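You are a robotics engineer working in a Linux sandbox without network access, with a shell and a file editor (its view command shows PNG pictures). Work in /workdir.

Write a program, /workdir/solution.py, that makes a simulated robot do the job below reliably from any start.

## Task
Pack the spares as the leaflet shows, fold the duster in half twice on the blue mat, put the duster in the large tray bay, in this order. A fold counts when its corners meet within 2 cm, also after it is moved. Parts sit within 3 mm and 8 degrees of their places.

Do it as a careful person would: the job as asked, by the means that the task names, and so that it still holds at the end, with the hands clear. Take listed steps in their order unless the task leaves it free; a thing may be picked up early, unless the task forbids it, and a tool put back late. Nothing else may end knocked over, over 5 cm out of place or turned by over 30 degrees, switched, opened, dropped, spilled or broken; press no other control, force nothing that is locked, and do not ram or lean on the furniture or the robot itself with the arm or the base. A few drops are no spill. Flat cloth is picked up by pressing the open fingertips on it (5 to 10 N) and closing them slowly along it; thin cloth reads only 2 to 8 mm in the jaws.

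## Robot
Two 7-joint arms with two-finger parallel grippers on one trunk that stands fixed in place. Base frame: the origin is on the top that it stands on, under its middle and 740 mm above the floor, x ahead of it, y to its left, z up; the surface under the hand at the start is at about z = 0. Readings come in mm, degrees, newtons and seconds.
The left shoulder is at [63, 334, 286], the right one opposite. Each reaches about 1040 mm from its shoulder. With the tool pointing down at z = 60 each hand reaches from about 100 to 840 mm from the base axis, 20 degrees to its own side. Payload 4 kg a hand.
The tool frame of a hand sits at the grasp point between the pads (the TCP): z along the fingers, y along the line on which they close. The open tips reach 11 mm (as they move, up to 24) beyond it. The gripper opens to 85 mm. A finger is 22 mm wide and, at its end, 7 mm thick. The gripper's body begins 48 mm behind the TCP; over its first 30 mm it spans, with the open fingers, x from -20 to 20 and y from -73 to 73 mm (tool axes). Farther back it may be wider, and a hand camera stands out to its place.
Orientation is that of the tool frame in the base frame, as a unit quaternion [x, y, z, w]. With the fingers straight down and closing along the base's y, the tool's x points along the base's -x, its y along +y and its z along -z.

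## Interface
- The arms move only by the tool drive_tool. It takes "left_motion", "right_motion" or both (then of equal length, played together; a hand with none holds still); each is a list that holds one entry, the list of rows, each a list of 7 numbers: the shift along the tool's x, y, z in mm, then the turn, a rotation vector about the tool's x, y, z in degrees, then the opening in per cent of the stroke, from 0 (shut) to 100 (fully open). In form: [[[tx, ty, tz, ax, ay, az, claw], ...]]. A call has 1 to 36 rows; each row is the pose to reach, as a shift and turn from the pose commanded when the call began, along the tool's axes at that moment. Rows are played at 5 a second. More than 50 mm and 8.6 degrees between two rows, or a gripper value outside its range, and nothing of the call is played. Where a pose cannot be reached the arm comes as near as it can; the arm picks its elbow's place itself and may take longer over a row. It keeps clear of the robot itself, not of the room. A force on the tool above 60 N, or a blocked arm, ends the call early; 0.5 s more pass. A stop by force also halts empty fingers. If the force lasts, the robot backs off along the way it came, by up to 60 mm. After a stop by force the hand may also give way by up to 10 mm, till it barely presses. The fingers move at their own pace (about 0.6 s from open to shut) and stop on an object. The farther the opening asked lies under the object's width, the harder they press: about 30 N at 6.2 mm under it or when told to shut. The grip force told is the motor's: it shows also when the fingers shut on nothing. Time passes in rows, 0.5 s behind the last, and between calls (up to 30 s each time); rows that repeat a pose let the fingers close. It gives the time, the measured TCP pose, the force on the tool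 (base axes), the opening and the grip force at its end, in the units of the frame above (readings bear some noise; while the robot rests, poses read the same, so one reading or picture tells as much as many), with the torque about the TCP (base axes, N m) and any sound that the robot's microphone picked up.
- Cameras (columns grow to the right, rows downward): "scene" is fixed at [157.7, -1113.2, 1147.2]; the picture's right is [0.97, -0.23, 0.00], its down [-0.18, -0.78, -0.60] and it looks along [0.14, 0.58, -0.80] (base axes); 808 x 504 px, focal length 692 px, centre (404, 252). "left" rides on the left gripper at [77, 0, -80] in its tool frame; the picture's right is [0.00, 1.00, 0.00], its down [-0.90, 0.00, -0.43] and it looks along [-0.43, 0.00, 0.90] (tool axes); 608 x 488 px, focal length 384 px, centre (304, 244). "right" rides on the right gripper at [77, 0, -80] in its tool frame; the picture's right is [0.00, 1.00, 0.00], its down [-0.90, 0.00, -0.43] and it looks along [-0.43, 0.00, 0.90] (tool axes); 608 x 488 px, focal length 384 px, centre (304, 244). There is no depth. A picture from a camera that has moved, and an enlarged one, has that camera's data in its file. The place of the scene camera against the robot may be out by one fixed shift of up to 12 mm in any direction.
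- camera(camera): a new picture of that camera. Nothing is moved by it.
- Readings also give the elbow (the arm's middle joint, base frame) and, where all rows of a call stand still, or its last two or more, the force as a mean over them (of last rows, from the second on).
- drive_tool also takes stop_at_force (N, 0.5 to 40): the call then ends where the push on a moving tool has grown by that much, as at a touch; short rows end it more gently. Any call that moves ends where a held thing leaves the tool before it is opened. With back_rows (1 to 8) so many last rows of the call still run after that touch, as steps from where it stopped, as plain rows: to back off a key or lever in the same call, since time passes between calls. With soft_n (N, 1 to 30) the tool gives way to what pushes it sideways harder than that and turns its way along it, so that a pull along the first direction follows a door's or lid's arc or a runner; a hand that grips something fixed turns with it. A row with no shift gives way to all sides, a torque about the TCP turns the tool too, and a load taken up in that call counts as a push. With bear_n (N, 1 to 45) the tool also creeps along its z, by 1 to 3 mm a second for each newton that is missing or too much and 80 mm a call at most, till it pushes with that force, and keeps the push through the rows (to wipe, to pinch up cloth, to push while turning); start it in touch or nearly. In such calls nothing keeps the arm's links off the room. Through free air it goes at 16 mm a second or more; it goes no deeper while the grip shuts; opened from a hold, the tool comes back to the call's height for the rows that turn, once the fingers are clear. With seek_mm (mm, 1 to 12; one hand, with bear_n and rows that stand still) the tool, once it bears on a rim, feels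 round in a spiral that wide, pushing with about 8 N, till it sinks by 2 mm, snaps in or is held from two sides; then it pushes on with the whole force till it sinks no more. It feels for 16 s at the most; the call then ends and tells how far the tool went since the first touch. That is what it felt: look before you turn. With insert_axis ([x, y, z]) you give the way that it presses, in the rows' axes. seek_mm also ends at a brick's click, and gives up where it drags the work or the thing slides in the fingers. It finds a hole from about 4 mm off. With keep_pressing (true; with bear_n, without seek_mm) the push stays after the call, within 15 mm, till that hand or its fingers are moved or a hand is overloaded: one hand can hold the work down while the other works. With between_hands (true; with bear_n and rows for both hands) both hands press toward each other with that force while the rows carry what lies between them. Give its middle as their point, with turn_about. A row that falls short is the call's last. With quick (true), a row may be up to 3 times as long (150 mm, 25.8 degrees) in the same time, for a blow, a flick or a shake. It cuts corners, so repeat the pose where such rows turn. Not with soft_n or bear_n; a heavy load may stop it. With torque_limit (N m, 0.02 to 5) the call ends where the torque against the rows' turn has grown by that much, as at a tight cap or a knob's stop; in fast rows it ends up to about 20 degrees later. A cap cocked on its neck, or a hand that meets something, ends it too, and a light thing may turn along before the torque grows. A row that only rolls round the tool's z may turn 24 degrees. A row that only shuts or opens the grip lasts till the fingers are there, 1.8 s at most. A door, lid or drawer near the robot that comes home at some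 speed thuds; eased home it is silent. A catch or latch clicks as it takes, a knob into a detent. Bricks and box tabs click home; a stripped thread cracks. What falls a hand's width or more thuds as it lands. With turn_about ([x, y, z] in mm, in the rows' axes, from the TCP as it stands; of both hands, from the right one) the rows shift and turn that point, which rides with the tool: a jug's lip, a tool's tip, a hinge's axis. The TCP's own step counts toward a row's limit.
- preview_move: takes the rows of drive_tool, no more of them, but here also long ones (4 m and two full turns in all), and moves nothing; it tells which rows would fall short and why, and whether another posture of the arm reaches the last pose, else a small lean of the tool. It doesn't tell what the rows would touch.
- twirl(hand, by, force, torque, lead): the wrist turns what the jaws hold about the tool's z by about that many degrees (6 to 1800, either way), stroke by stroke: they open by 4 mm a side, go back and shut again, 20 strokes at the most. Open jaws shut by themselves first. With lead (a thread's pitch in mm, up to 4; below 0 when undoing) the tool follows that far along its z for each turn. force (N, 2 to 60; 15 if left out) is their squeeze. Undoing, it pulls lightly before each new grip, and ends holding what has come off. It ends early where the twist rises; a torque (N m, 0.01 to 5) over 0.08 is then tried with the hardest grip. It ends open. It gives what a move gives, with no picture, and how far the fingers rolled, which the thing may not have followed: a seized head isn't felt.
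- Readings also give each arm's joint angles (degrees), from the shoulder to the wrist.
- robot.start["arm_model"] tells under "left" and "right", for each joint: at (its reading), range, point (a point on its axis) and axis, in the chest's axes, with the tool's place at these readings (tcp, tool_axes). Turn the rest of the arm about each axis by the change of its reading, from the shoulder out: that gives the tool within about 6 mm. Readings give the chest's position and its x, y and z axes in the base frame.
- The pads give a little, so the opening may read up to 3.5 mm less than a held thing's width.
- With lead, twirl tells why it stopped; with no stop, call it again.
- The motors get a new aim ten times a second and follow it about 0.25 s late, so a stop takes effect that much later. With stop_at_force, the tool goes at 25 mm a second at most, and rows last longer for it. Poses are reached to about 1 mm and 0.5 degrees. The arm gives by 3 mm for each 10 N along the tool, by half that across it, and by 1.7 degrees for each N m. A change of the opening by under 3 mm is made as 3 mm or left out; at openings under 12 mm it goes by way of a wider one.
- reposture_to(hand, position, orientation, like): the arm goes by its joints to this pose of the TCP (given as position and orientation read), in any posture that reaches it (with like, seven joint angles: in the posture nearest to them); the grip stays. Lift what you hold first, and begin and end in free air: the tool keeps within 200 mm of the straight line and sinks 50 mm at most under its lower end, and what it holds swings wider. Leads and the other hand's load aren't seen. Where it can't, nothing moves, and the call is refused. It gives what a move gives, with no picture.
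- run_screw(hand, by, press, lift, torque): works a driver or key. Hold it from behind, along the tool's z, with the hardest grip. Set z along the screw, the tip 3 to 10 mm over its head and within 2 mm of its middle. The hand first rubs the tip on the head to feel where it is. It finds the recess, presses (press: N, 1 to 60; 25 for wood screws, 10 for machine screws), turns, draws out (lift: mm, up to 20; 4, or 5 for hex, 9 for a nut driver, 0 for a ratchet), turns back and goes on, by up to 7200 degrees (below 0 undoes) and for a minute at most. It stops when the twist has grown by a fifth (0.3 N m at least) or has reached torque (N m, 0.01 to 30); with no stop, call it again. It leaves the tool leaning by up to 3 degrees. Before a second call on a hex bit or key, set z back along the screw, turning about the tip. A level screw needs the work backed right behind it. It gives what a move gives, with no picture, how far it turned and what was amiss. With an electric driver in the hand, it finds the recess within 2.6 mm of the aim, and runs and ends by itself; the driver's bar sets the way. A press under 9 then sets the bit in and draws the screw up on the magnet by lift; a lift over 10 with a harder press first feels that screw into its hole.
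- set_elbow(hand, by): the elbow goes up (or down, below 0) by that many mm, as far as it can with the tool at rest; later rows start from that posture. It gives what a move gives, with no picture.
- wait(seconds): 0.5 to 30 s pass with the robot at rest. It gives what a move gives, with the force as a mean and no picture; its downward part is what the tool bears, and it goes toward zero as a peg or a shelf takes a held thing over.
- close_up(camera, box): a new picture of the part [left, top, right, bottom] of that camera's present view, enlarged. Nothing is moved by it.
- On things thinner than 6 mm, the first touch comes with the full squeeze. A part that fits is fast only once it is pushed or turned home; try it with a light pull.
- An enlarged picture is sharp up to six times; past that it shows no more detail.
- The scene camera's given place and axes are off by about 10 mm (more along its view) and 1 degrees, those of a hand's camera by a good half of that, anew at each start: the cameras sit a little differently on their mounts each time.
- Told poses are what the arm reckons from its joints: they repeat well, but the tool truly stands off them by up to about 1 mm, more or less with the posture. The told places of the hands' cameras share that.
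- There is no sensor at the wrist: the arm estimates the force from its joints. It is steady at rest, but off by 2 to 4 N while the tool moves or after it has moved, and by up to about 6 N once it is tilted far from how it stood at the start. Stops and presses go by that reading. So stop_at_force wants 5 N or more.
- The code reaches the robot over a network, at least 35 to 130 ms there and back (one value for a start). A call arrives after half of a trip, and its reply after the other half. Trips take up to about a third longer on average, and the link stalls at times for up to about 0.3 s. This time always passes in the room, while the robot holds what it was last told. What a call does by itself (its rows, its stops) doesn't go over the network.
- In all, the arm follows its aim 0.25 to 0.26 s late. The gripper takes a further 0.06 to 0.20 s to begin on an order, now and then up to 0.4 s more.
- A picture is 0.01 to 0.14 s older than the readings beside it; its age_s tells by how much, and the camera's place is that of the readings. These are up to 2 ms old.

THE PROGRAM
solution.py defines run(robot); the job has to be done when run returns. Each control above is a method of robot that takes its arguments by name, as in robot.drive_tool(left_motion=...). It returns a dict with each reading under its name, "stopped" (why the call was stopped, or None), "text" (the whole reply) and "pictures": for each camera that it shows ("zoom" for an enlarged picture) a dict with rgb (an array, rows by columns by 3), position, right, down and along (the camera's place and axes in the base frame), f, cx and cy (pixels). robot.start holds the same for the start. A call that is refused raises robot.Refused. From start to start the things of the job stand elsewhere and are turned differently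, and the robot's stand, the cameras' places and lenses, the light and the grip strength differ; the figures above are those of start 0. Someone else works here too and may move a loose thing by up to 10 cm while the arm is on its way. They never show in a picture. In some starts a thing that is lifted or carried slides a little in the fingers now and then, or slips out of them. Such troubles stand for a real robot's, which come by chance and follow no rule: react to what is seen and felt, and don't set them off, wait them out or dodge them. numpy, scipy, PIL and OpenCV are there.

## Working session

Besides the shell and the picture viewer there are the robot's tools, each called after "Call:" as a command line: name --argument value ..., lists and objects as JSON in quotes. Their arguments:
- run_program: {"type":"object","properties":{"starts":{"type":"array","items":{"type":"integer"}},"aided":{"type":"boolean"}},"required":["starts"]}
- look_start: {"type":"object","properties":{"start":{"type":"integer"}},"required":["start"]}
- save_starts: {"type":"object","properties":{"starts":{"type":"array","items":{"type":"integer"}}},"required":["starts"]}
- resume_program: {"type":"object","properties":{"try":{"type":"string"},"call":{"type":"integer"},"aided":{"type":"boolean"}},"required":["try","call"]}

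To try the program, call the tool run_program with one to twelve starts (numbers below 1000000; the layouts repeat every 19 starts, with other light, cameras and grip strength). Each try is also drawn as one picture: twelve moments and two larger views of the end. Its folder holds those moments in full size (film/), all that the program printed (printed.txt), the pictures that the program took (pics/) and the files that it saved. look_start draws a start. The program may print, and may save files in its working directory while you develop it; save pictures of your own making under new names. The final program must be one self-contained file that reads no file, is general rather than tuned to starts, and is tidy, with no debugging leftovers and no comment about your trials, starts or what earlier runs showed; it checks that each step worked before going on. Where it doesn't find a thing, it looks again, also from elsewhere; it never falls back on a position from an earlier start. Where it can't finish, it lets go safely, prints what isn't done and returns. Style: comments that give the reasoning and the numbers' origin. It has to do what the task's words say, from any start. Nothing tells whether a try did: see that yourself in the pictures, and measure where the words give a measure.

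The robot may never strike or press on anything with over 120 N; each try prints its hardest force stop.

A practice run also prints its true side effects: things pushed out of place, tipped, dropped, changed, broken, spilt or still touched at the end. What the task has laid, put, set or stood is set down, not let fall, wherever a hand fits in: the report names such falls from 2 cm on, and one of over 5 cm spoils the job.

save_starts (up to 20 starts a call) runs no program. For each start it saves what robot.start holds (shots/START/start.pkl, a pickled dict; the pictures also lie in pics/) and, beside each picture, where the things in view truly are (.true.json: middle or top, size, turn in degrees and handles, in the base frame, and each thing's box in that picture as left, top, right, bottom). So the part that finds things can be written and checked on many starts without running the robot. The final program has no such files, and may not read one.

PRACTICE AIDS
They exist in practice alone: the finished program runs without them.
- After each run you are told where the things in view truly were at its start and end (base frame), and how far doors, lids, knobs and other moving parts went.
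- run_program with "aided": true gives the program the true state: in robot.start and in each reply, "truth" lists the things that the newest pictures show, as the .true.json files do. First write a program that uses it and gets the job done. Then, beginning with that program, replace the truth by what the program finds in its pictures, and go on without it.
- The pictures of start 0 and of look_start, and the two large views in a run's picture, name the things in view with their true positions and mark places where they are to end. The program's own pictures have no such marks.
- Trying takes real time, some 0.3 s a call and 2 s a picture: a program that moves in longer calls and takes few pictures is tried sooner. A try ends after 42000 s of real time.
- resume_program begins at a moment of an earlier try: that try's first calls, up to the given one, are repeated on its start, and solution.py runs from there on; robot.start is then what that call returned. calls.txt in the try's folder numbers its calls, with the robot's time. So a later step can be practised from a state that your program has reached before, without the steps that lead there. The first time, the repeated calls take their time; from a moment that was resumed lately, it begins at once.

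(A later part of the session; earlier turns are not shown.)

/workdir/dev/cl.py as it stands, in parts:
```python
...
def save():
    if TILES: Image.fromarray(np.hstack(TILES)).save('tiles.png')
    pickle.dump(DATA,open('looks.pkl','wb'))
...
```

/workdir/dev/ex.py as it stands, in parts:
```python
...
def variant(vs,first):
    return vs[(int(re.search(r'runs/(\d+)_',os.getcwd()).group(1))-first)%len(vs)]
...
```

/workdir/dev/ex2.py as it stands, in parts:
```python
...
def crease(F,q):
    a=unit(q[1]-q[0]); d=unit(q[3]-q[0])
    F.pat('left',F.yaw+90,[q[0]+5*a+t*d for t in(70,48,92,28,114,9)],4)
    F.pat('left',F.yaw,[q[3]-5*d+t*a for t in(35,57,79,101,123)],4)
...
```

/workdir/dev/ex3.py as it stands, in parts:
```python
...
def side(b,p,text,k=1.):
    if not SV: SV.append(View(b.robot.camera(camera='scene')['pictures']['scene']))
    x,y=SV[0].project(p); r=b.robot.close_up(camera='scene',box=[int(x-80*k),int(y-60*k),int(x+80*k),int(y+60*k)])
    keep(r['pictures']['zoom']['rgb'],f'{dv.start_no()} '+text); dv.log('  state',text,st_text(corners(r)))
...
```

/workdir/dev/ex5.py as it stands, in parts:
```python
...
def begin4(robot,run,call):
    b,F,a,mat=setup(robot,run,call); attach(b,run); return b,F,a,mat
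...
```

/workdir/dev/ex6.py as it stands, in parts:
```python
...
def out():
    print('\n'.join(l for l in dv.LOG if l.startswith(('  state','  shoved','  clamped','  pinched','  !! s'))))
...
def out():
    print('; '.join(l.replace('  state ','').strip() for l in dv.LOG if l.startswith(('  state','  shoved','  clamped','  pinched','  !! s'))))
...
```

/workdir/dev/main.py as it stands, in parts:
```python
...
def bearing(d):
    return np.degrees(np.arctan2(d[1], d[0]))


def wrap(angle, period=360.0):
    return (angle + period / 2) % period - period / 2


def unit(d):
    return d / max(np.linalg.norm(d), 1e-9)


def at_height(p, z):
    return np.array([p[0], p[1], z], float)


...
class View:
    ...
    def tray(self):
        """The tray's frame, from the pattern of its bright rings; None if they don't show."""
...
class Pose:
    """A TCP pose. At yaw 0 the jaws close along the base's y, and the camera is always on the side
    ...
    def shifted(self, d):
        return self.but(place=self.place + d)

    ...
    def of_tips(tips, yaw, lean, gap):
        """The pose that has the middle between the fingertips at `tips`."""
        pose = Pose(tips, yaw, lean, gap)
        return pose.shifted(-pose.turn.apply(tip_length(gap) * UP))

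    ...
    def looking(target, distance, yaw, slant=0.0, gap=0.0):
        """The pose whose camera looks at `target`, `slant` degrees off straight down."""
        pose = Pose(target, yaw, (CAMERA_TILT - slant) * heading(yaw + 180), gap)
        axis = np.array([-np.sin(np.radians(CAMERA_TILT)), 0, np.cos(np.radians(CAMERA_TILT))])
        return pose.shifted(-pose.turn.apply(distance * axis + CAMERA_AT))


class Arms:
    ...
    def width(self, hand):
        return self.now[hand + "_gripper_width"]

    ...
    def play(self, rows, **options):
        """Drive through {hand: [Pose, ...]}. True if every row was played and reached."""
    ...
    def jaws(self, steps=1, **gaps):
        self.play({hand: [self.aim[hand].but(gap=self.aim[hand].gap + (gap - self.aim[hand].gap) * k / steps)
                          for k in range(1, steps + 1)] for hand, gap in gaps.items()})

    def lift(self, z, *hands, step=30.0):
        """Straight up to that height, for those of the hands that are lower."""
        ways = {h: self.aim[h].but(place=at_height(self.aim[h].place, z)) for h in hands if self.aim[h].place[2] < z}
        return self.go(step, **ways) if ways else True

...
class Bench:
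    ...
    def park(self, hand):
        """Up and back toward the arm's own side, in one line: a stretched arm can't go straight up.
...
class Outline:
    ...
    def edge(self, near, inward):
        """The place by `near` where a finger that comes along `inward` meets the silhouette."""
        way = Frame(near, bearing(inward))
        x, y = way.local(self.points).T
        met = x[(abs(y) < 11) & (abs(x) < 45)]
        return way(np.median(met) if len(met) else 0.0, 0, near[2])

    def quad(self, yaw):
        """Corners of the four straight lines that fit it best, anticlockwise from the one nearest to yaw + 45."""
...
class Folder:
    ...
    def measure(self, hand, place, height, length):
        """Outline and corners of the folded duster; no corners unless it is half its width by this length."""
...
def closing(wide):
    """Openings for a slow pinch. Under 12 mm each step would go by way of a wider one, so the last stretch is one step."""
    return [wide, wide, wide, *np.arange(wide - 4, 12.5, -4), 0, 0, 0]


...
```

```bash
cd /workdir; for r in 159 160 161 162 163 164; do for d in runs/${r}_start*; do echo "== $d"; grep -E "state|clamped|shoved" $d/log.txt | cut -c1-150; done; done; cat dev/ex3.py | head -60; cat dev/ex.py | head -60
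```

```text
== runs/159_start5
[162]   state shut 170,152,7 189,124,14 -84,150,7 -101,144,12 |291
[165]   state up 132,57,5 84,54,17 -83,151,7 -101,144,12 |248
[167]   state over 81,35,5 34,53,27 -83,151,7 -101,144,12 |212
[172]   state turned 80,35,7 33,54,28 -83,151,7 -101,144,12 |211
[188]   state smoothed 72,24,5 31,64,34 -85,151,7 -101,144,12 |210
[195]   state patted 72,24,5 31,64,34 -85,151,7 -101,144,12 |210
[203]   clamped 2.34 7.2
[204]   state shut 44,52,6 4,80,38 -90,148,8 -102,144,13 |172
[206]   state raised 56,44,19 33,76,50 -77,154,6 -92,150,10 |183
[208]   state gate 208,-96,45 192,-55,76 116,43,7 100,42,11 |179
[210]   state on rim 332,-97,35 303,-72,68 197,-3,24 181,-9,13 |176
[212]   state in 440,-93,13 418,-73,46 298,-8,7 282,-13,12 |177
[217]   state end 440,-98,16 424,-75,44 298,-8,8 282,-13,13 |179
== runs/160_start5
[160]   shoved 62 0.95 6
[162]   state shut 130,142,6 136,121,20 -94,161,8 -104,154,11 |242
[166]   state over -41,144,25 -41,129,42 -94,161,8 -104,154,11 |74
[171]   state turned -80,144,28 -110,141,5 -101,160,10 -105,154,9 |38
[187]   state smoothed -94,154,17 -114,132,4 -101,159,10 -105,154,9 |33
[194]   state patted -94,156,17 -115,130,4 -101,159,9 -106,155,9 |36
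[201]   clamped 1.14 4.8
[202]   state shut -86,156,19 -116,131,4 -101,160,9 -105,156,8 |42
[205]   state gate 154,34,12 122,22,4 149,43,9 142,40,9 |35
[211]   state end 309,4,20 280,-20,5 297,10,9 291,5,9 |40
== runs/161_start5
[160]   shoved 77 0.05 4
[162]   state shut 118,144,10 126,138,6 -94,161,8 -104,154,11 |230
[166]   state over -23,147,31 -15,139,35 -94,161,8 -104,155,11 |94
[171]   state turned -15,149,15 -35,135,33 -95,161,8 -105,154,10 |90
[187]   state smoothed -11,148,13 -110,152,6 -95,161,6 -105,156,7 |99
[194]   state patted -11,148,13 -111,154,6 -96,162,6 -105,156,6 |100
[201]   clamped 2.24 3.6
[202]   state shut -32,120,46 -110,162,5 -95,166,5 -105,159,5 |98
[205]   state gate 183,14,55 151,57,4 122,50,5 99,44,11 |100
[211]   state end 363,-11,27 287,17,5 262,0,5 245,-12,12 |119
== runs/162_start5
[161]   state arch 161,150,5 163,145,20 -96,161,8 -104,155,10 |268
[164]   shoved 101 0.05 3.6
[165]   state shut 83,148,4 93,144,4 -93,162,8 -104,154,12 |198
[169]   state over -3,151,21 6,146,26 -93,162,8 -104,154,12 |111
[174]   state turned -27,152,17 -38,154,25 -101,158,10 -105,154,9 |79
[190]   state smoothed -23,151,17 -126,154,13 -101,158,9 -105,156,8 |103
[197]   state patted -23,151,17 -129,154,5 -103,158,7 -105,156,6 |107
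[204]   clamped 1.94 3.6
[205]   state shut -22,147,30 -128,156,5 -101,158,7 -104,157,6 |109
[208]   state gate 198,5,62 130,54,9 134,46,8 120,46,9 |103
[214]   state end 378,-13,24 268,1,9 279,-1,7 264,-6,9 |115
== runs/163_start5
[159]   state drawn 169,152,6 155,158,11 -98,159,9 -105,154,9 |274
[161]   shoved 56 0 2.9
[163]   state shut 135,150,4 125,145,36 -98,159,9 -105,154,9 |240
[167]   state over -37,150,20 -73,148,40 -100,157,9 -105,154,9 |69
[172]   state turned -94,156,16 -103,157,7 -101,157,7 -105,156,6 |15
[184]   state smoothed -89,161,13 -104,159,8 -101,157,7 -105,156,6 |18
[191]   state patted -92,161,13 -104,159,8 -101,157,7 -106,155,6 |17
[198]   clamped 0.94 7.2
[199]   state shut -89,160,11 -106,159,7 -104,156,6 -105,156,4 |18
[202]   state gate 152,39,12 139,46,5 136,43,5 119,42,9 |33
[208]   state end 292,0,12 278,0,6 276,-4,5 261,-12,10 |33
== runs/164_start5
[159]   state drawn 169,152,6 162,155,10 -98,159,9 -105,154,9 |274
[161]   shoved 36 0 4
[163]   state shut 147,139,14 142,127,36 -98,159,8 -105,154,9 |253
[167]   state over -70,141,29 -89,130,40 -100,157,10 -105,154,9 |43
[172]   state turned -60,159,26 -108,153,10 -107,157,9 -106,155,7 |50
[184]   state smoothed -113,154,15 -121,157,4 -108,156,6 -105,156,4 |16
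[191]   state patted -114,152,15 -123,158,4 -108,156,6 -105,156,4 |18
[198]   clamped 1.24 8.5
[199]   state shut -110,151,19 -123,157,4 -109,156,6 -105,156,4 |21
[202]   state gate 134,29,11 127,39,4 138,32,6 138,32,4 |15
[208]   state end 286,-13,17 274,-5,5 286,-7,7 286,-7,6 |19
"""dev: fold 2 by a nested midline ridge"""
from st import *
SV=[]
def side(b,p,text,k=1.):
    if not SV: SV.append(View(b.robot.camera(camera='scene')['pictures']['scene']))
    x,y=SV[0].project(p); r=b.robot.close_up(camera='scene',box=[int(x-80*k),int(y-60*k),int(x+80*k),int(y+60*k)])
    keep(r['pictures']['zoom']['rgb'],f'{dv.start_no()} '+text); dv.log('  state',text,st_text(corners(r)))
st_text=text
def eye(b,hand,text,pose=None):
    v=b.look(hand,pose); keep(v.rgb[:456],f'{dv.start_no()} '+text); dv.log('  state',text,st_text(corners())); return v
def order2(b):
    """half fold: T right, B right, B left, T left (by height)"""
    C=corners(b.robot.camera(camera='scene')); u=b.mat.local(C)[:,0]; r,l=np.argsort(-u)[:2],np.argsort(-u)[2:]
    r=r[np.argsort(-C[r,2])]; l=l[np.argsort(C[l,2])]; ORD[0]=[*r,*l]
def begin(robot,run,call):
    b,F,a,mat=setup(robot,run,call); attach(b); order2(b); return b,F,a,mat
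def edge_pose(at,out,yaw,pitch,gap,z):
    """fingers pitched so that their edge on the side `out` is lowest, and lies at `at`, height z"""
    s=np.radians(pitch)
    return Pose.of_tips(at_height(at,z)-11*np.cos(s)*out+11*np.sin(s)*UP,yaw,-pitch*out,gap)
def expose(F,hand,hem,out,yaw,gap,by,pitch=10,inside=12):
    a=F.arms; z=MAT_TOP+2*LAYER
    E=lambda d,h:edge_pose(hem-d*out,out,yaw,pitch,gap,z+h)
    a.go(**{hand:E(inside,60)}); a.go(8.,**{hand:[E(inside,8),E(inside,2),E(inside,-1),E(inside,-1)]})
    a.go(4.,**{hand:[E(inside+by,-1),E(inside+by,-1),E(inside+by,20)]})
def seed(F,hand,hem,out,yaw,gap,inside,pitch=10,force=8,end=0):
    a=F.arms; E=lambda h,g:edge_pose(hem-inside*out,out,yaw,pitch,g,MAT_TOP+LAYER+h)
    a.go(15.,**{hand:E(12,gap)}); a.touch(hand,21); sunk=(a.aim[hand].place-E(0,gap).place)[2]
    a.play({hand:[E(sunk,g) for g in closing(gap) if g>=end]},bear_n=force); dv.log('  seeded',sunk,a.width(hand))
def hem_line(o,hem,out,half):
    """the silhouette under both fingers"""
    al=np.cross(out,UP); l,r=(o.edge(hem+k*half*al,-out) for k in(-1,1))
    out=np.cross(UP,unit(r-l)); return (l+r)/2,out
def two_seeds(b,F,q,o,gap=76,by=28,inside=7,end=0):
    a=F.arms
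    out=unit(q[0]+q[1]-q[2]-q[3]); hem=o.edge((q[0]+q[1])/2,-out); near=o.edge((q[2]+q[3])/2,out); yaw=135+wrap(bearing(out)+180-135)
    expose(F,'left',hem,out,yaw,gap,by)
    v=eye(b,'left','exposed',Pose.looking(hem-20*out,190,yaw,20,gap=gap))
    hem,out2=hem_line(Outline(v,CLOTH_TOP),hem,out,gap/2+3); yaw2=135+wrap(bearing(out2)+180-135)
    seed(F,'left',hem,out2,yaw2,gap,inside,end=end); side(b,hem-60*out,'seed 1')
    a.jaws(3,left=34); a.lift(90,'left')
    o=Outline(eye(b,'left','ruck',Pose.looking(hem-70*out,300,yaw,12)),CLOTH_TOP)
    near,out3=hem_line(o,near,-out,gap/2+3)
    seed(F,'left',near,-out,yaw,gap,16,pitch=0,end=end) if 0 else seed(F,'left',near,-out,yaw,gap,3,pitch=0,end=end); side(b,hem-60*out,'seed 2')
    a.jaws(3,left=34); a.lift(90,'left')
    eye(b,'left','ruck',Pose.looking(hem-70*out,300,yaw,12)); eye(b,'left','ruck',Pose.looking(hem-20*out,200,yaw,55))
    return (hem+near)/2,out,yaw
def clamp(b,F,at,yaw,gap=60,z=8,hand='right'):
    a=F.arms; b.park(OTHER[hand]); g=Pose.of_tips(at_height(at,MAT_TOP+z),yaw,0*UP,0).but(gap=gap)
    a.go(**{hand:g.shifted(70*UP)}); a.go(12.,**{hand:g}); a.play({hand:[g.but(gap=x) for x in closing(gap)[2:]]}); dv.log('  clamped',a.width(hand))
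def lay(b,F,end,way,yaw,floor=MAT_TOP,hand='right',path=((170,163),(155,133),(118,98),(80,58),(40,23),(0,9))):
    a=F.arms; T=[Pose.of_tips(at_height(end-d*way,floor+z),yaw,0*UP,0) for d,z in path]
    a.go(20.,**{hand:T[0]}); side(b,T[0].place-100*UP,'hung'); a.go(12.,**{hand:T[1:]})
"""dev: experiment helpers"""
import sys,os,re; sys.path.insert(0,'/workdir/dev')
import dv, cl, main, numpy as np, cv2
from main import *
from PIL import Image
def variant(vs,first):
    return vs[(int(re.search(r'runs/(\d+)_',os.getcwd()).group(1))-first)%len(vs)]
SHOTS=[]
def keep(im,text='',size=(320,240)):
    im=cv2.resize(np.clip(im,0,255).astype(np.uint8),size,interpolation=cv2.INTER_AREA)
    cv2.putText(im,text,(2,12),0,.45,(255,255,255),1,cv2.LINE_AA); SHOTS.append(im)
    Image.fromarray(np.hstack(SHOTS)).save('shots.png')
def zoom(b,hand,target,half,text=''):
    pic=b.robot.camera(camera=hand)['pictures'][hand] if not hasattr(b,'_v') else None
    v=View(pic,b.mount[hand]); x,y=v.project(target); s=half*v.f/np.linalg.norm(target-v.place)
    box=[int(max(x-s*4/3,0)),int(max(y-s,0)),int(min(x+s*4/3,607)),int(min(y+s,487))]
    r=b.robot.close_up(camera=hand,box=box); keep(r['pictures']['zoom']['rgb'],text); return r
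def truth(b,r=None):
    r=r or b.robot.camera(camera='scene')
    t=next((t for t in r.get('truth',[]) if t['name']=='duster'),None)
    if not t or 'own_corners' not in t: return None
    C=np.array(t['own_corners']); return np.c_[b.mat.local(C),C[:,2]]
def show(C): return 'none' if C is None else ' '.join(','.join(str(int(round(x))) for x in c) for c in C)+f' |{cl.spread_of(C):.0f}'
def setup(robot,run,call):
    b=dv.restore(robot,run,call); a=b.arms
    for h in HANDS: a.aim[h]=a.measured(h,135).but(gap=a.width(h) if a.width(h)>12 else 0)
    return b,Folder(b),a,b.mat
def hem_at(o,p,inward):
    f=Frame(p,bearing(inward)); x,y=f.local(o.points).T
    m=(abs(y)<11)&(abs(x)<45); return f(np.median(x[m]),0,CLOTH_TOP)
def shove2(b,hem,inward,yaw,G,roll,force,out=8,hand='right',step=4):
    a=b.arms; w=G+out; yaw=135+wrap(yaw-135)
    g=Pose.of_tips(hem+(G-w/2)*inward,yaw,roll*inward,w)
    way=heading(yaw)*np.sign(heading(yaw)@(SHOULDER[hand]-hem))
    for _ in range(3): g=Pose.of_tips(hem+(G-w/2)*inward,yaw,Pose(g.place,yaw,roll*inward).eased(hand,way).lean,w)
    a.go(**{hand:g.shifted(60*UP)}); a.go(15.,**{hand:g.shifted(12*UP)}); a.touch(hand,21)
    gaps=[w,w,w,*np.arange(w-step,12.5,-step),0,0,0]
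    a.play({hand:[a.aim[hand].shifted(inward*(w-max(x,8))/2).but(gap=x) for x in gaps]},bear_n=force)
    return g,w
def unshove(b,g,w,inward,hand='right'):
    a=b.arms; p=a.aim[hand]
    a.play({hand:[p.shifted(-inward*(x-4)/2+1*UP).but(gap=x) for x in (14,22,30,w)]}); a.lift(70,hand,step=15)
def top(F,p,text,h=330,hand='left'):
    F.bench.park('left' if hand=='right' else 'right')
    o=F.view_of(hand,p,h); keep(o.view.plan(o.view.rgb,Frame(p,F.mat.yaw+90),8,160,1)[40:280],text); return o
SV=[]
def side(b,p,text,k=1):
    if not SV: SV.append(View(b.robot.camera(camera='scene')['pictures']['scene']))
    x,y=SV[0].project(p)
    r=b.robot.close_up(camera='scene',box=[int(x-80*k),int(y-60*k),int(x+80*k),int(y+60*k)]); keep(r['pictures']['zoom']['rgb'],text); print(text,show(truth(b,r)),b.arms.width('right'))
def shove3(b,hem,inward,yaw,G,h,force,end=0,look=None,out=8,r0=None,hand='right'):
    """roll grows so that both tips stay down on a step of h mm"""
    a=b.arms; w=G+out; yaw=135+wrap(yaw-135)
    way=heading(yaw)*np.sign(heading(yaw)@(SHOULDER[hand]-hem))
    def pose(x):
        roll=r0 if r0 is not None else np.degrees(h/(max(x,14)+7)); tips=at_height(hem,MAT_TOP+h/2)+(G-max(x,8)/2)*inward
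        g=Pose.of_tips(tips,yaw,roll*inward,x)
        for _ in range(3): g=Pose.of_tips(tips,yaw,Pose(g.place,yaw,roll*inward).eased(hand,way).lean,x)
        return g
    g=pose(w)
```

```bash
cd /workdir; cat dev/dv.py; cat dev/cl.py; cat dev/shots.py; tail -30 runs/163_start5/calls.txt | cut -c1-160; nproc; free -g
```

```text
import sys,os,pickle,re; sys.path.insert(0,'/workdir/dev')
import numpy as np, importlib, main
importlib.reload(main)
np.set_printoptions(precision=1,suppress=True,linewidth=170)
def fmt(w):
    if isinstance(w,(float,np.floating)): return f'{w:.2f}'.rstrip('0').rstrip('.')
    return str(w)
LOG=[]; BENCH=[]
SNAP=[None]
def log(*w,show=False,snap=0):
    if snap and SNAP[0]: w=(*w,SNAP[0](w[0],snap))
    s=' '.join(map(fmt,w)); LOG.append(s)
    with open('log.txt','a') as f: f.write(f'[{CALLS[0]}] '+s+'\n')
    if (show and not QUIET) or VERBOSE: print(s)
    if BENCH and BENCH[0].tray is not None:
        b=BENCH[0]; pickle.dump(dict(mount=b.mount,white=b.white,tray=(b.tray.centre,b.tray.yaw),mat=b.mat and (b.mat.centre,b.mat.yaw)),open('bench.pkl','wb'))
VERBOSE=False; QUIET=False; CALLS=[0]
main.log=log
_init=main.Bench.__init__
class Counted:
    def __init__(s,r): s._r=r
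    def __getattr__(s,k):
        a=getattr(s._r,k)
        if not callable(a) or k=='Refused': return a
        def f(*x,**y):
            CALLS[0]+=1; r=a(*x,**y)
            if 'left_joint angles' in r:
                with open('joints.txt','a') as fj: fj.write(f"{CALLS[0]} "+' | '.join(' '.join(f'{x:.0f}' for x in (*r[h+'_position'],))+' : '+' '.join(f'{x:.0f}' for x in r[h+'_joint angles']) for h in main.HANDS)+'\n')
            if k=='drive_tool':
                st=r['stopped']; note=[]
                if st and 'as was asked' not in st: note.append(st[:150])
                for h in main.HANDS:
                    F=np.array(r[h+'_contact_force'])
                    if np.linalg.norm(F)>12: note.append(f'{h} F {F}')
                    if r[h+'_elbow'][2]<260: note.append(f"{h} elbow {r[h+'_elbow']}")
                note+=[f'{q}: {str(r[q])[:100]}' for q in r if not q.startswith(('stops so far','left_','right_','chest','time_s','text','truth','pictures','stopped','left joints allow','right joints allow'))]
                if note: log('  !!',*note)
            return r
        return f
def init(s,robot): _init(s,Counted(robot)); BENCH[:]=[s]
main.Bench.__init__=init
def start_no(): return int(re.search(r'start(\d+)',os.getcwd()).group(1))
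def restore(robot,run,call=0):
    """Bench with the calibration of an earlier try, for resume_program"""
    b=main.Bench(robot); d=pickle.load(open(f'/workdir/runs/{run}/bench.pkl','rb')); CALLS[0]=call
    b.mount,b.white,b.tray=d['mount'],d['white'],main.Frame(*d['tray']); b.mat=d['mat'] and main.Frame(*d['mat'])
    return b
_play=main.Arms.play
def play(s,rows,**o):
    ok=_play(s,rows,**o)
    if not ok and not s.now['stopped']: log('  !! short',*[(h[0],(s.measured(h).place-r[-1].place).round().tolist()) for h,r in rows.items()])
    return ok
main.Arms.play=play
"""dev: tiles of every duster outline with truth, choices"""
import sys; sys.path.insert(0,'/workdir/dev')
import dv, pickle, numpy as np, cv2; from dv import main
from main import *
from PIL import Image
TILES=[]; DATA=[]; TRUTH=[None]; MAT=[None]
def px(p):
    u,v=MAT[0].local(p).T; return np.stack([(290-v)*.5,(250-u)*.5],-1).round().astype(int)
def tile(view):
    m=MAT[0]; u,v=np.meshgrid(250-np.arange(230)*2.,290-np.arange(210)*2.,indexing='ij')
    if m.local(view.place)[0]>260: u=u+220; v=v-120
    q=view.project(m(u,v,5)).astype(np.float32)
    return np.ascontiguousarray(np.clip(cv2.remap(view.rgb,q[...,0],q[...,1],cv2.INTER_LINEAR),0,255).astype(np.uint8))
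def save():
    if TILES: Image.fromarray(np.hstack(TILES)).save('tiles.png')
    pickle.dump(DATA,open('looks.pkl','wb'))
_look=Bench.look
def look(s,hand,pose=None):
    if pose is not None: s.arms.go(**{hand:pose})
    r=s.robot.camera(camera=hand); TRUTH[0]=next((t for t in r.get('truth',[]) if t['name']=='duster'),None)
    return View(r['pictures'][hand],s.mount[hand],s.white[hand])
Bench.look=look
def spread_of(C): return max(np.linalg.norm(a-b) for a in C for b in C)
_view_of=Folder.view_of
_view_tail=Folder.view_tail
def view_of(s,hand=None,place=None,height=None):
    o=_view_of(s,hand,place,height) if hand else _view_tail(s); MAT[0]=s.mat; t=tile(o.view); T=TRUTH[0]; C=None
    if T and 'own_corners' in T:
        C=np.array(T['own_corners']); main.log(' truth',' '.join(','.join(str(int(round(x))) for x in c) for c in np.c_[s.mat.local(C),C[:,2]]),f'|{spread_of(C):.0f}',T['lies_open'])
        for p in px(C+(s.mat.u*-220+s.mat.v*120)*(s.mat.local(o.view.place)[0]>260)): cv2.circle(t,tuple(map(int,p)),2,(0,255,0),-1)
    cv2.putText(t,f"{dv.start_no()}:{dv.CALLS[0]} {o.area/729:.0f}%",(2,11),0,.4,(255,255,255),1,cv2.LINE_AA)
    TILES.append(t); DATA.append((dv.CALLS[0],C,T and T.get('lies_open'),list(s.sure),list(s.used))); save()
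    return o
Folder.view_of=view_of; Folder.view_tail=view_of
_pinch=Folder.pinch
def pinch(s,grips,*a,**k):
    if TILES:
        for h,g in grips.items():
            c=g.place+g.turn.apply(22*UP); d=heading(g.yaw+90)*g.gap/2
            cv2.line(TILES[-1],*[tuple(map(int,px(c+k*d))) for k in(1,-1)],(0,255,255) if h=='left' else (255,0,255),1)
        save()
    return _pinch(s,grips,*a,**k)
Folder.pinch=pinch
import sys,glob
from PIL import Image
sc,cols=float(sys.argv[1]),int(sys.argv[2]); rows=[]
for pat in sys.argv[3:]:
    pat,_,sl=pat.partition('@')
    for f in sorted(glob.glob(f'/workdir/runs/{pat}/shots.png')):
        im=Image.open(f); ts=[im.crop((i,0,i+320,240)) for i in range(0,im.size[0],320)]
        if sl: ts=eval(f'ts[{sl}]')
        rows+=[ts[i:i+cols] for i in range(0,len(ts),cols)]
W=max(map(len,rows)); M=Image.new('RGB',(320*W,240*len(rows)))
for r,ts in enumerate(rows):
    for c,t in enumerate(ts): M.paste(t,(320*c,240*r))
M.resize((int(M.size[0]*sc),int(M.size[1]*sc)),Image.LANCZOS).save('/workdir/tmp/m.png')
179 408.0 s drive_tool
180 412.4 s drive_tool
181 413.3 s drive_tool
182 413.4 s camera
183 417.1 s drive_tool
184 417.2 s camera
185 417.5 s preview_move
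186 421.2 s drive_tool
187 429.0 s drive_tool
188 429.9 s drive_tool
189 430.9 s drive_tool
190 431.8 s drive_tool
191 431.9 s camera
192 435.9 s drive_tool
193 435.9 s camera
194 437.9 s drive_tool
195 441.5 s drive_tool
196 442.9 s drive_tool
197 444.8 s drive_tool
198 449.0 s drive_tool
199 449.0 s close_up
200 451.1 s drive_tool
201 455.2 s drive_tool
202 455.3 s close_up
203 459.8 s drive_tool
204 461.1 s drive_tool
205 462.0 s drive_tool
206 463.4 s drive_tool
207 467.5 s drive_tool
208 467.6 s camera
2
               total        used        free      shared  buff/cache   available
Mem:               3           0           3           0           0           3
Swap:              0           0           0
```

```bash
cd /workdir; python3 dev/shots.py 1 5 '163_start5' '164_start5@3:'; cat runs/163_start5/log.txt | cut -c1-200; ls runs/163_start5 runs/163_start5/pics | head -50
```

```text
[155]  truth 173,157,11 169,152,5 -105,154,9 -99,159,9 |278 0.5
[155]  measure [278.5 133.5 270.5 137.5] [3.  5.3 0.5 0.7] 3.71 True 169,152,5 173,157,11 -99,159,9 -105,154,9 |278
[159]   state drawn 169,152,6 155,158,11 -98,159,9 -105,154,9 |274
[161]   shoved 56 0 2.9
[163]   state shut 135,150,4 125,145,36 -98,159,9 -105,154,9 |240
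[167]   state over -37,150,20 -73,148,40 -100,157,9 -105,154,9 |69
[172]   state turned -94,156,16 -103,157,7 -101,157,7 -105,156,6 |15
[182]   smoothed -89,161,13 -104,159,8 -101,157,7 -105,156,6 |18
[184]   state smoothed -89,161,13 -104,159,8 -101,157,7 -105,156,6 |18
[191]   state patted -92,161,13 -104,159,8 -101,157,7 -106,155,6 |17
[193]  truth -104,159,8 -92,161,13 -106,155,6 -101,157,7 |17 0.27
[193]  measure [140.  140.6 134.6 141.2] [4.2 1.9 1.9 2.2] 2.35 True -92,161,13 -104,159,8 -101,157,7 -106,155,6 |17
[198]   !! right F [ 4.6 -3.7 11.3]
[198]   clamped 0.94 7.2
[199]   state shut -89,160,11 -106,159,7 -104,156,6 -105,156,4 |18
[202]   state gate 152,39,12 139,46,5 136,43,5 119,42,9 |33
[208]   state end 292,0,12 278,0,6 276,-4,5 261,-12,10 |33
runs/163_start5:
bench.pkl
calls.txt
film
film.png
joints.txt
log.txt
looks.pkl
ord.pkl
pics
printed.txt
shots.png
solution.py
tiles.png

runs/163_start5/pics:
189_left.json
189_left.png
191_left.json
191_left.png
195_left.json
195_left.png
198_scene.json
198_scene.png
199_zoom.json
199_zoom.png
203_zoom.json
203_zoom.png
208_left.json
208_left.png
219_scene.json
219_scene.png
221_left.json
221_left.png
228_left.json
228_left.png
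231_left.json
231_left.png
237_zoom.json
237_zoom.png
240_zoom.json
240_zoom.png
247_right.json
247_right.png
```

View /workdir/tmp/m.png

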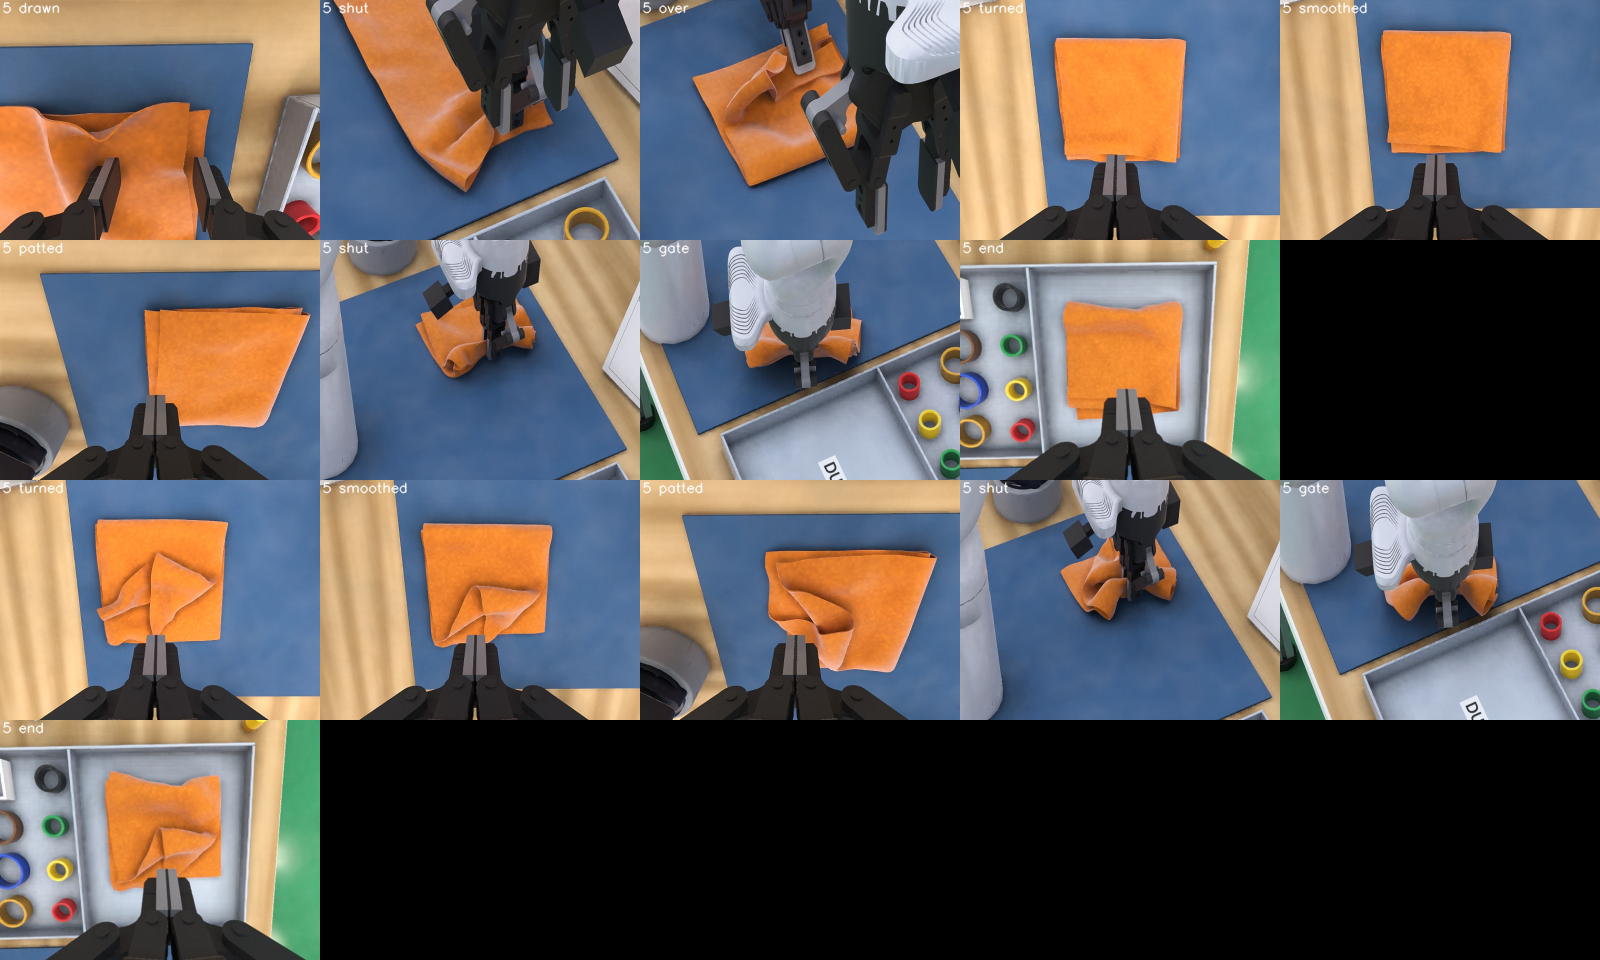

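```bash
cd /workdir; python3 -c "
from PIL import Image
a=Image.open('runs/163_start5/pics/247_right.png').crop((150,80,450,400)).resize((750,800),Image.LANCZOS)
b=Image.open('runs/163_start5/pics/237_zoom.png'); print(b.size); b=b.resize((1000,750))
M=Image.new('RGB',(1750,800)); M.paste(a,(0,0)); M.paste(b,(750,0)); M.save('tmp/m.png')"
```

```text
(808, 504)
```

View /workdir/tmp/m.png

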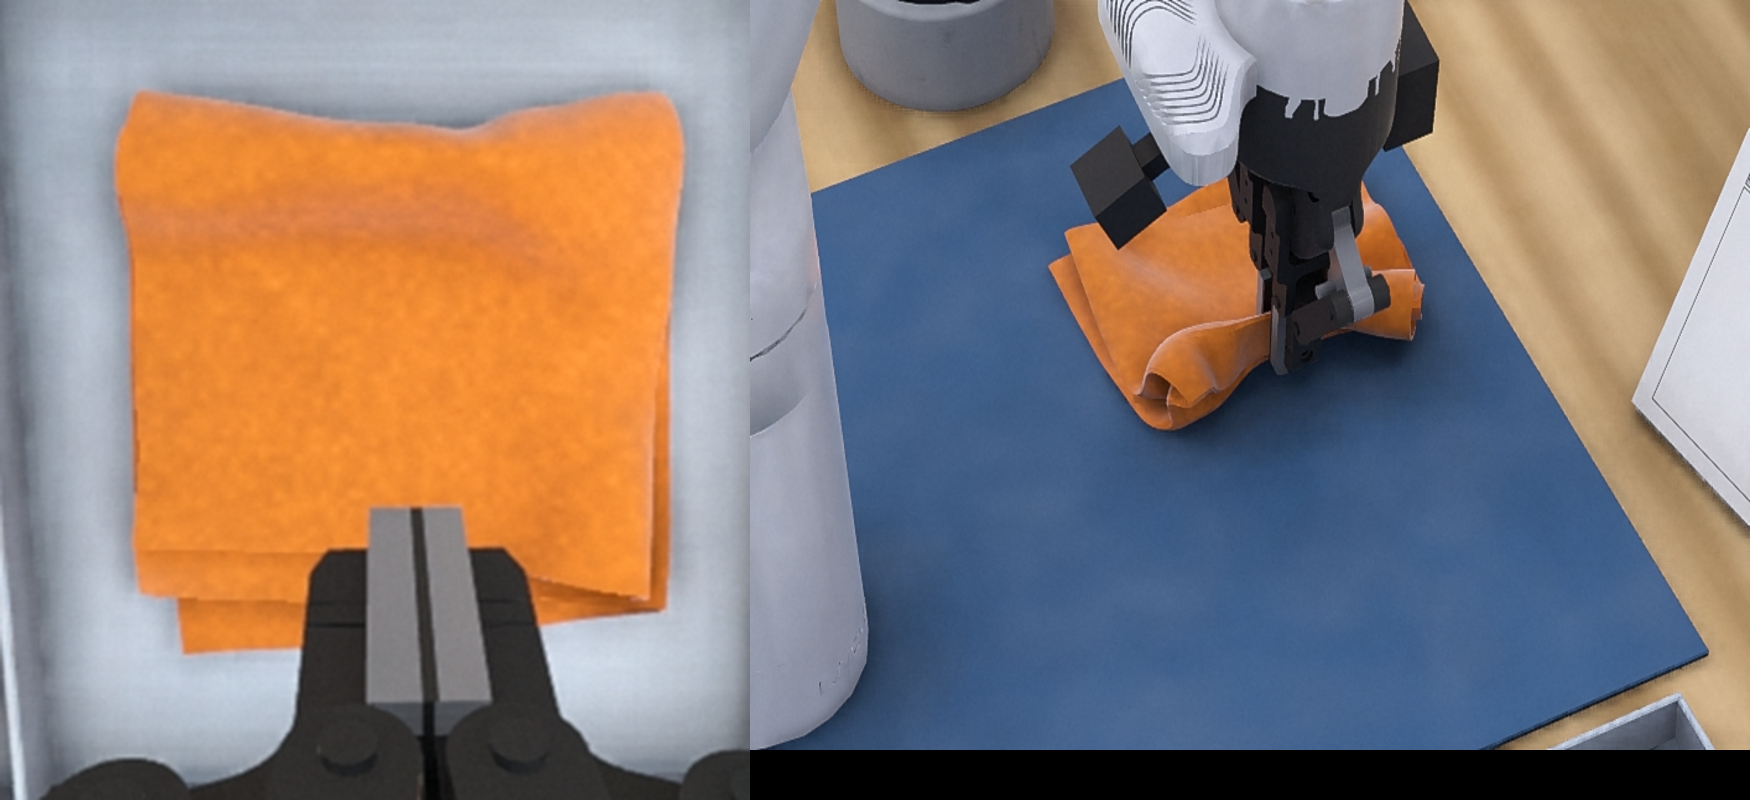

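```bash
cd /workdir
sed -n 168,174p runs/163_start5/calls.txt; cat > dev/ex7.py <<'E'
"""dev: nose stood up by drawing the top layer back"""
from ex6 import *
def quarter(robot,run,call):
    b,F,a,mat=begin4(robot,run,call); o,q=F.measure('left',mat(-30,85),330,138)
    if q is None: q=o.quad(mat.yaw)
    return b,F,a,mat,o,q
def stand(b,F,o,q,d0=28,draws=(12,),out=12,share=.5,force=6,rise=0,crease=False,look=True):
    a=F.arms; inward=unit(q[1]+q[2]-q[0]-q[3]); hem=o.edge(share*q[0]+(1-share)*q[3],inward); yaw=135+wrap(bearing(inward)-90-135)
    if crease:
        along=unit(q[0]-q[3]); b.park('left'); F.pat('right',yaw,[hem+6*inward+v*along for v in crease],4)
    wide=d0+draws[-1]+out; zi=4*LAYER
    def P(inner,gap,zo): return Pose.of_tips(at_height(hem,MAT_TOP+(zi+zo)/2)+(inner-max(gap,8)/2)*inward,yaw,np.degrees((zi-zo)/(max(gap,14)+7))*inward,gap)
    g=P(d0,wide,4); b.park('left')
    a.go(right=g.shifted(60*UP)); a.go(8.,right=[g.shifted(z*UP) for z in(10,3,-1,-1)])
    if look: side(b,hem+20*inward,'down',.5)
    for x in draws:
        a.go(4.,right=[P(d0+x,wide,4).shifted(-UP)]*2)
        if look: side(b,hem+20*inward,f'drawn {x}',.5); eye(b,'right',f'drawn {x}')
    d=d0+draws[-1]
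    zo=lambda gap:rise*np.interp(gap,(0,12,d*.45,d*.8),(.3,.8,1,0))
    a.play({'right':[P(d,wide,0).shifted(-1.5*UP)]+[P(d,x,zo(x)).shifted(-1.5*UP) for x in closing(wide)]},bear_n=force)
    a.go(3.,right=[a.aim['right'].but(gap=0.).shifted(4*UP)]*3); dv.log('  clamped',a.width('right')); side(b,hem+20*inward,'shut',.5); eye(b,'right','shut')
    return hem+(d-4)*inward,-inward
def drag3(b,F,at,way,lean=25,top=46,stop=55,last=35,gap=24):
    a=F.arms; tray=b.tray
    def T(p,z,d,l=lean): return Pose.of_tips(at_height(p,z),135+wrap(bearing(d)+90-135),-l*d,0.)
    gate=tray(-150,-45); d=unit(at_height(gate-at-25*way,0)); u=tray.u
    a.go(10.,right=[T(at+3*way,14,way,15),T(at+25*way,20,unit(way+d))])
    a.go(15.,right=[T(at+25*way+50*d,20,d),T(gate-30*d,30,d),T(gate,top,unit(d+u))]); side(b,gate-40*d,'gate',.7)
    a.go(12.,right=[T(tray(-100,-60),top,u),T(tray(-40,-64),top-8,u),T(tray(0,-64),24,u),T(tray(stop,-64),14,u,last)])
    a.jaws(3,right=gap); a.go(10.,right=a.aim['right'].shifted(14*u+10*UP)); a.lift(120,'right')
    eye(b,'right','end',Pose.looking(tray(-20,-64),260,tray.yaw+180,10))
E
cat > solution.py <<'E'
import sys; sys.path.insert(0,'/workdir/dev')
from ex7 import *
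def run(robot):
    b,F,a,mat,o,q=quarter(robot,'163_start5',172)
    at,way=stand(b,F,o,q,28,(8,16))
    drag3(b,F,at,way)
    out()
E
```

```text
168 385.2 s drive_tool
169 389.6 s drive_tool
170 390.6 s drive_tool
171 394.3 s drive_tool
172 394.4 s camera
173 394.6 s preview_move
174 398.7 s drive_tool
```

Call:
resume_program --try "163_start5" --call 172 --aided true

```text
start 5: the program ran to its end; ended at 433 s after 26 calls; force stops 0; side effects: none; picture: runs/165_start5/film.png
truly, at the start (base frame, mm): spares tray middle [389.0, -438.0, 12.0], turned -45.0 degrees; red wire nozzle middle [598.0, -586.0, 23.0], turned -48.0 degrees; yellow wire nozzle middle [369.0, -655.0, 23.0], turned -57.0 degrees; green wire nozzle middle [518.0, -644.0, 23.0], turned -29.0 degrees; spare sensor middle [606.0, -453.0, 23.0], turned -54.0 degrees; oil dropper middle [685.0, -488.0, 37.0], turned -16.0 degrees; grease pot middle [466.0, -682.0, 16.0], turned -34.0 degrees; test wire spool middle [532.0, -559.0, 17.0], turned -41.0 degrees; fuse pack middle [566.0, -499.0, 16.0], turned -11.0 degrees; duster middle [184.0, -192.0, 23.0], its own corners [[86.0, -217.0, 16.0], [173.0, -241.0, 5.0], [193.0, -240.0, 18.0], [220.0, -118.0, 4.0]], 24% lying open; blue mat top [159.0, -201.0, 3.0], turned -45.0 degrees; large tray bay top [344.0, -483.0, 4.0], turned -45.0 degrees; leaflet middle [588.0, -138.0, 133.0], turned -33.0 degrees
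truly, at the end (base frame, mm): spares tray middle [389.0, -438.0, 12.0], turned -45.0 degrees; red wire nozzle middle [598.0, -586.0, 23.0], turned -48.0 degrees; yellow wire nozzle middle [369.0, -655.0, 23.0], turned -57.0 degrees; green wire nozzle middle [518.0, -644.0, 23.0], turned -29.0 degrees; spare sensor middle [606.0, -453.0, 23.0], turned -54.0 degrees; oil dropper middle [685.0, -488.0, 37.0], turned -16.0 degrees; grease pot middle [466.0, -682.0, 16.0], turned -34.0 degrees; test wire spool middle [532.0, -559.0, 17.0], turned -41.0 degrees; fuse pack middle [566.0, -499.0, 16.0], turned -11.0 degrees; duster middle [349.0, -490.0, 9.0], its own corners [[341.0, -395.0, 7.0], [352.0, -408.0, 14.0], [341.0, -396.0, 5.0], [343.0, -398.0, 7.0]], 25% lying open; blue mat top [159.0, -201.0, 3.0], turned -45.0 degrees; large tray bay top [344.0, -483.0, 4.0], turned -45.0 degrees; leaflet middle [591.0, -135.0, 133.0], turned -34.0 degrees
down -94,156,16 -103,157,7 -101,157,6 -105,156,6 |15; drawn 8 -97,157,15 -103,157,7 -101,157,6 -105,156,6 |12; drawn 8 -97,157,15 -103,157,7 -101,157,6 -105,156,6 |12; drawn 16 -99,155,15 -103,157,7 -101,157,6 -105,156,6 |11; drawn 16 -99,155,15 -103,157,7 -101,157,6 -105,156,6 |11; clamped 3.2; shut -106,152,12 -110,154,4 -106,155,6 -106,155,5 |9; shut -106,152,12 -110,154,4 -106,155,6 -106,155,5 |9; gate 127,38,14 111,48,6 116,47,7 113,49,6 |20; end 283,-12,14 266,-11,7 269,-12,7 267,-12,5 |19
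```

```bash
cd /workdir; python3 dev/shots.py 1.25 5 '165_start5'
```

```text
(no output)
```

View /workdir/tmp/m.png

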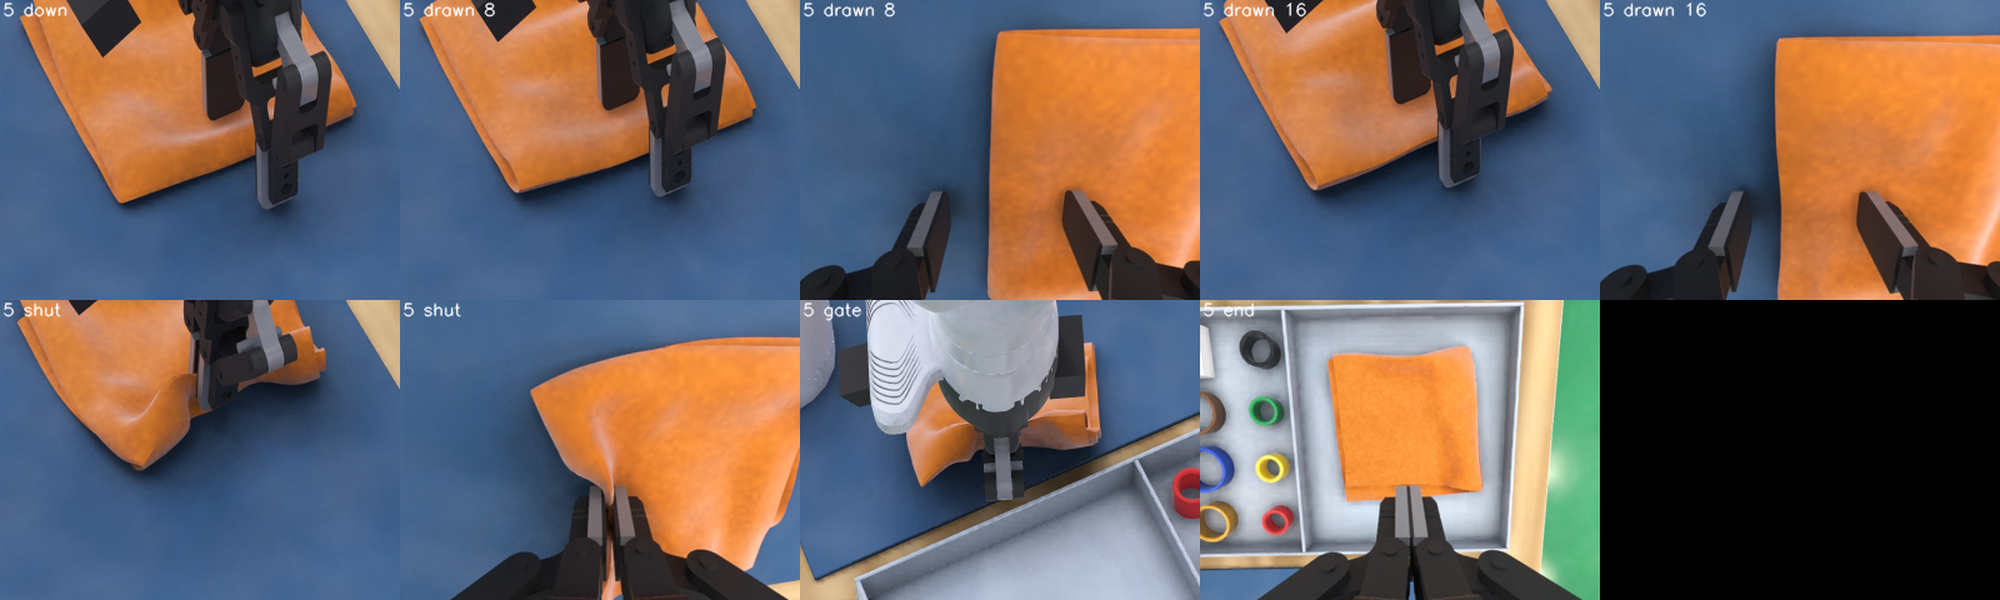

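```bash
cd /workdir
cat > solution.py <<'E'
import sys; sys.path.insert(0,'/workdir/dev')
from ex7 import *
def run(robot):
    b,F,a,mat,o,q=quarter(robot,'163_start5',172)
    v=variant([dict(d0=28,draws=(24,)),dict(d0=20,draws=(16,)),dict(d0=28,draws=(18,),share=.7),dict(d0=28,draws=(18,),rise=6)],166); print(v)
    at,way=stand(b,F,o,q,look=False,**v)
    drag3(b,F,at,way)
    out()
E
```

```text
(no output)
```

Call:
resume_program --try "163_start5" --call 172 --aided true

```text
start 5: the program ran to its end; ended at 433 s after 20 calls; force stops 0; side effects: none; picture: runs/166_start5/film.png
truly, at the start (base frame, mm): spares tray middle [389.0, -438.0, 12.0], turned -45.0 degrees; red wire nozzle middle [598.0, -586.0, 23.0], turned -48.0 degrees; yellow wire nozzle middle [369.0, -655.0, 23.0], turned -57.0 degrees; green wire nozzle middle [518.0, -644.0, 23.0], turned -29.0 degrees; spare sensor middle [606.0, -453.0, 23.0], turned -54.0 degrees; oil dropper middle [685.0, -488.0, 37.0], turned -16.0 degrees; grease pot middle [466.0, -682.0, 16.0], turned -34.0 degrees; test wire spool middle [532.0, -559.0, 17.0], turned -41.0 degrees; fuse pack middle [566.0, -499.0, 16.0], turned -11.0 degrees; duster middle [184.0, -192.0, 23.0], its own corners [[86.0, -217.0, 16.0], [173.0, -241.0, 5.0], [193.0, -240.0, 18.0], [220.0, -118.0, 4.0]], 24% lying open; blue mat top [159.0, -201.0, 3.0], turned -45.0 degrees; large tray bay top [344.0, -483.0, 4.0], turned -45.0 degrees; leaflet middle [588.0, -138.0, 133.0], turned -33.0 degrees
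truly, at the end (base frame, mm): spares tray middle [389.0, -438.0, 12.0], turned -45.0 degrees; red wire nozzle middle [598.0, -586.0, 23.0], turned -48.0 degrees; yellow wire nozzle middle [369.0, -655.0, 23.0], turned -57.0 degrees; green wire nozzle middle [518.0, -644.0, 23.0], turned -29.0 degrees; spare sensor middle [606.0, -453.0, 23.0], turned -54.0 degrees; oil dropper middle [685.0, -488.0, 37.0], turned -16.0 degrees; grease pot middle [466.0, -682.0, 16.0], turned -34.0 degrees; test wire spool middle [532.0, -559.0, 17.0], turned -41.0 degrees; fuse pack middle [566.0, -499.0, 16.0], turned -11.0 degrees; duster middle [353.0, -495.0, 9.0], its own corners [[348.0, -399.0, 5.0], [345.0, -402.0, 8.0], [355.0, -406.0, 8.0], [357.0, -408.0, 9.0]], 26% lying open; blue mat top [159.0, -201.0, 3.0], turned -45.0 degrees; large tray bay top [344.0, -483.0, 4.0], turned -45.0 degrees; leaflet middle [591.0, -135.0, 133.0], turned -34.0 degrees
{'d0': 28, 'draws': (24,)}
clamped 10.4; shut -122,153,17 -114,157,5 -107,155,8 -106,156,6 |19; shut -122,153,17 -114,157,5 -107,155,8 -106,156,6 |19; gate 120,45,8 121,48,4 131,41,8 129,43,6 |13; end 274,-13,8 274,-9,5 286,-9,9 284,-9,8 |13
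```

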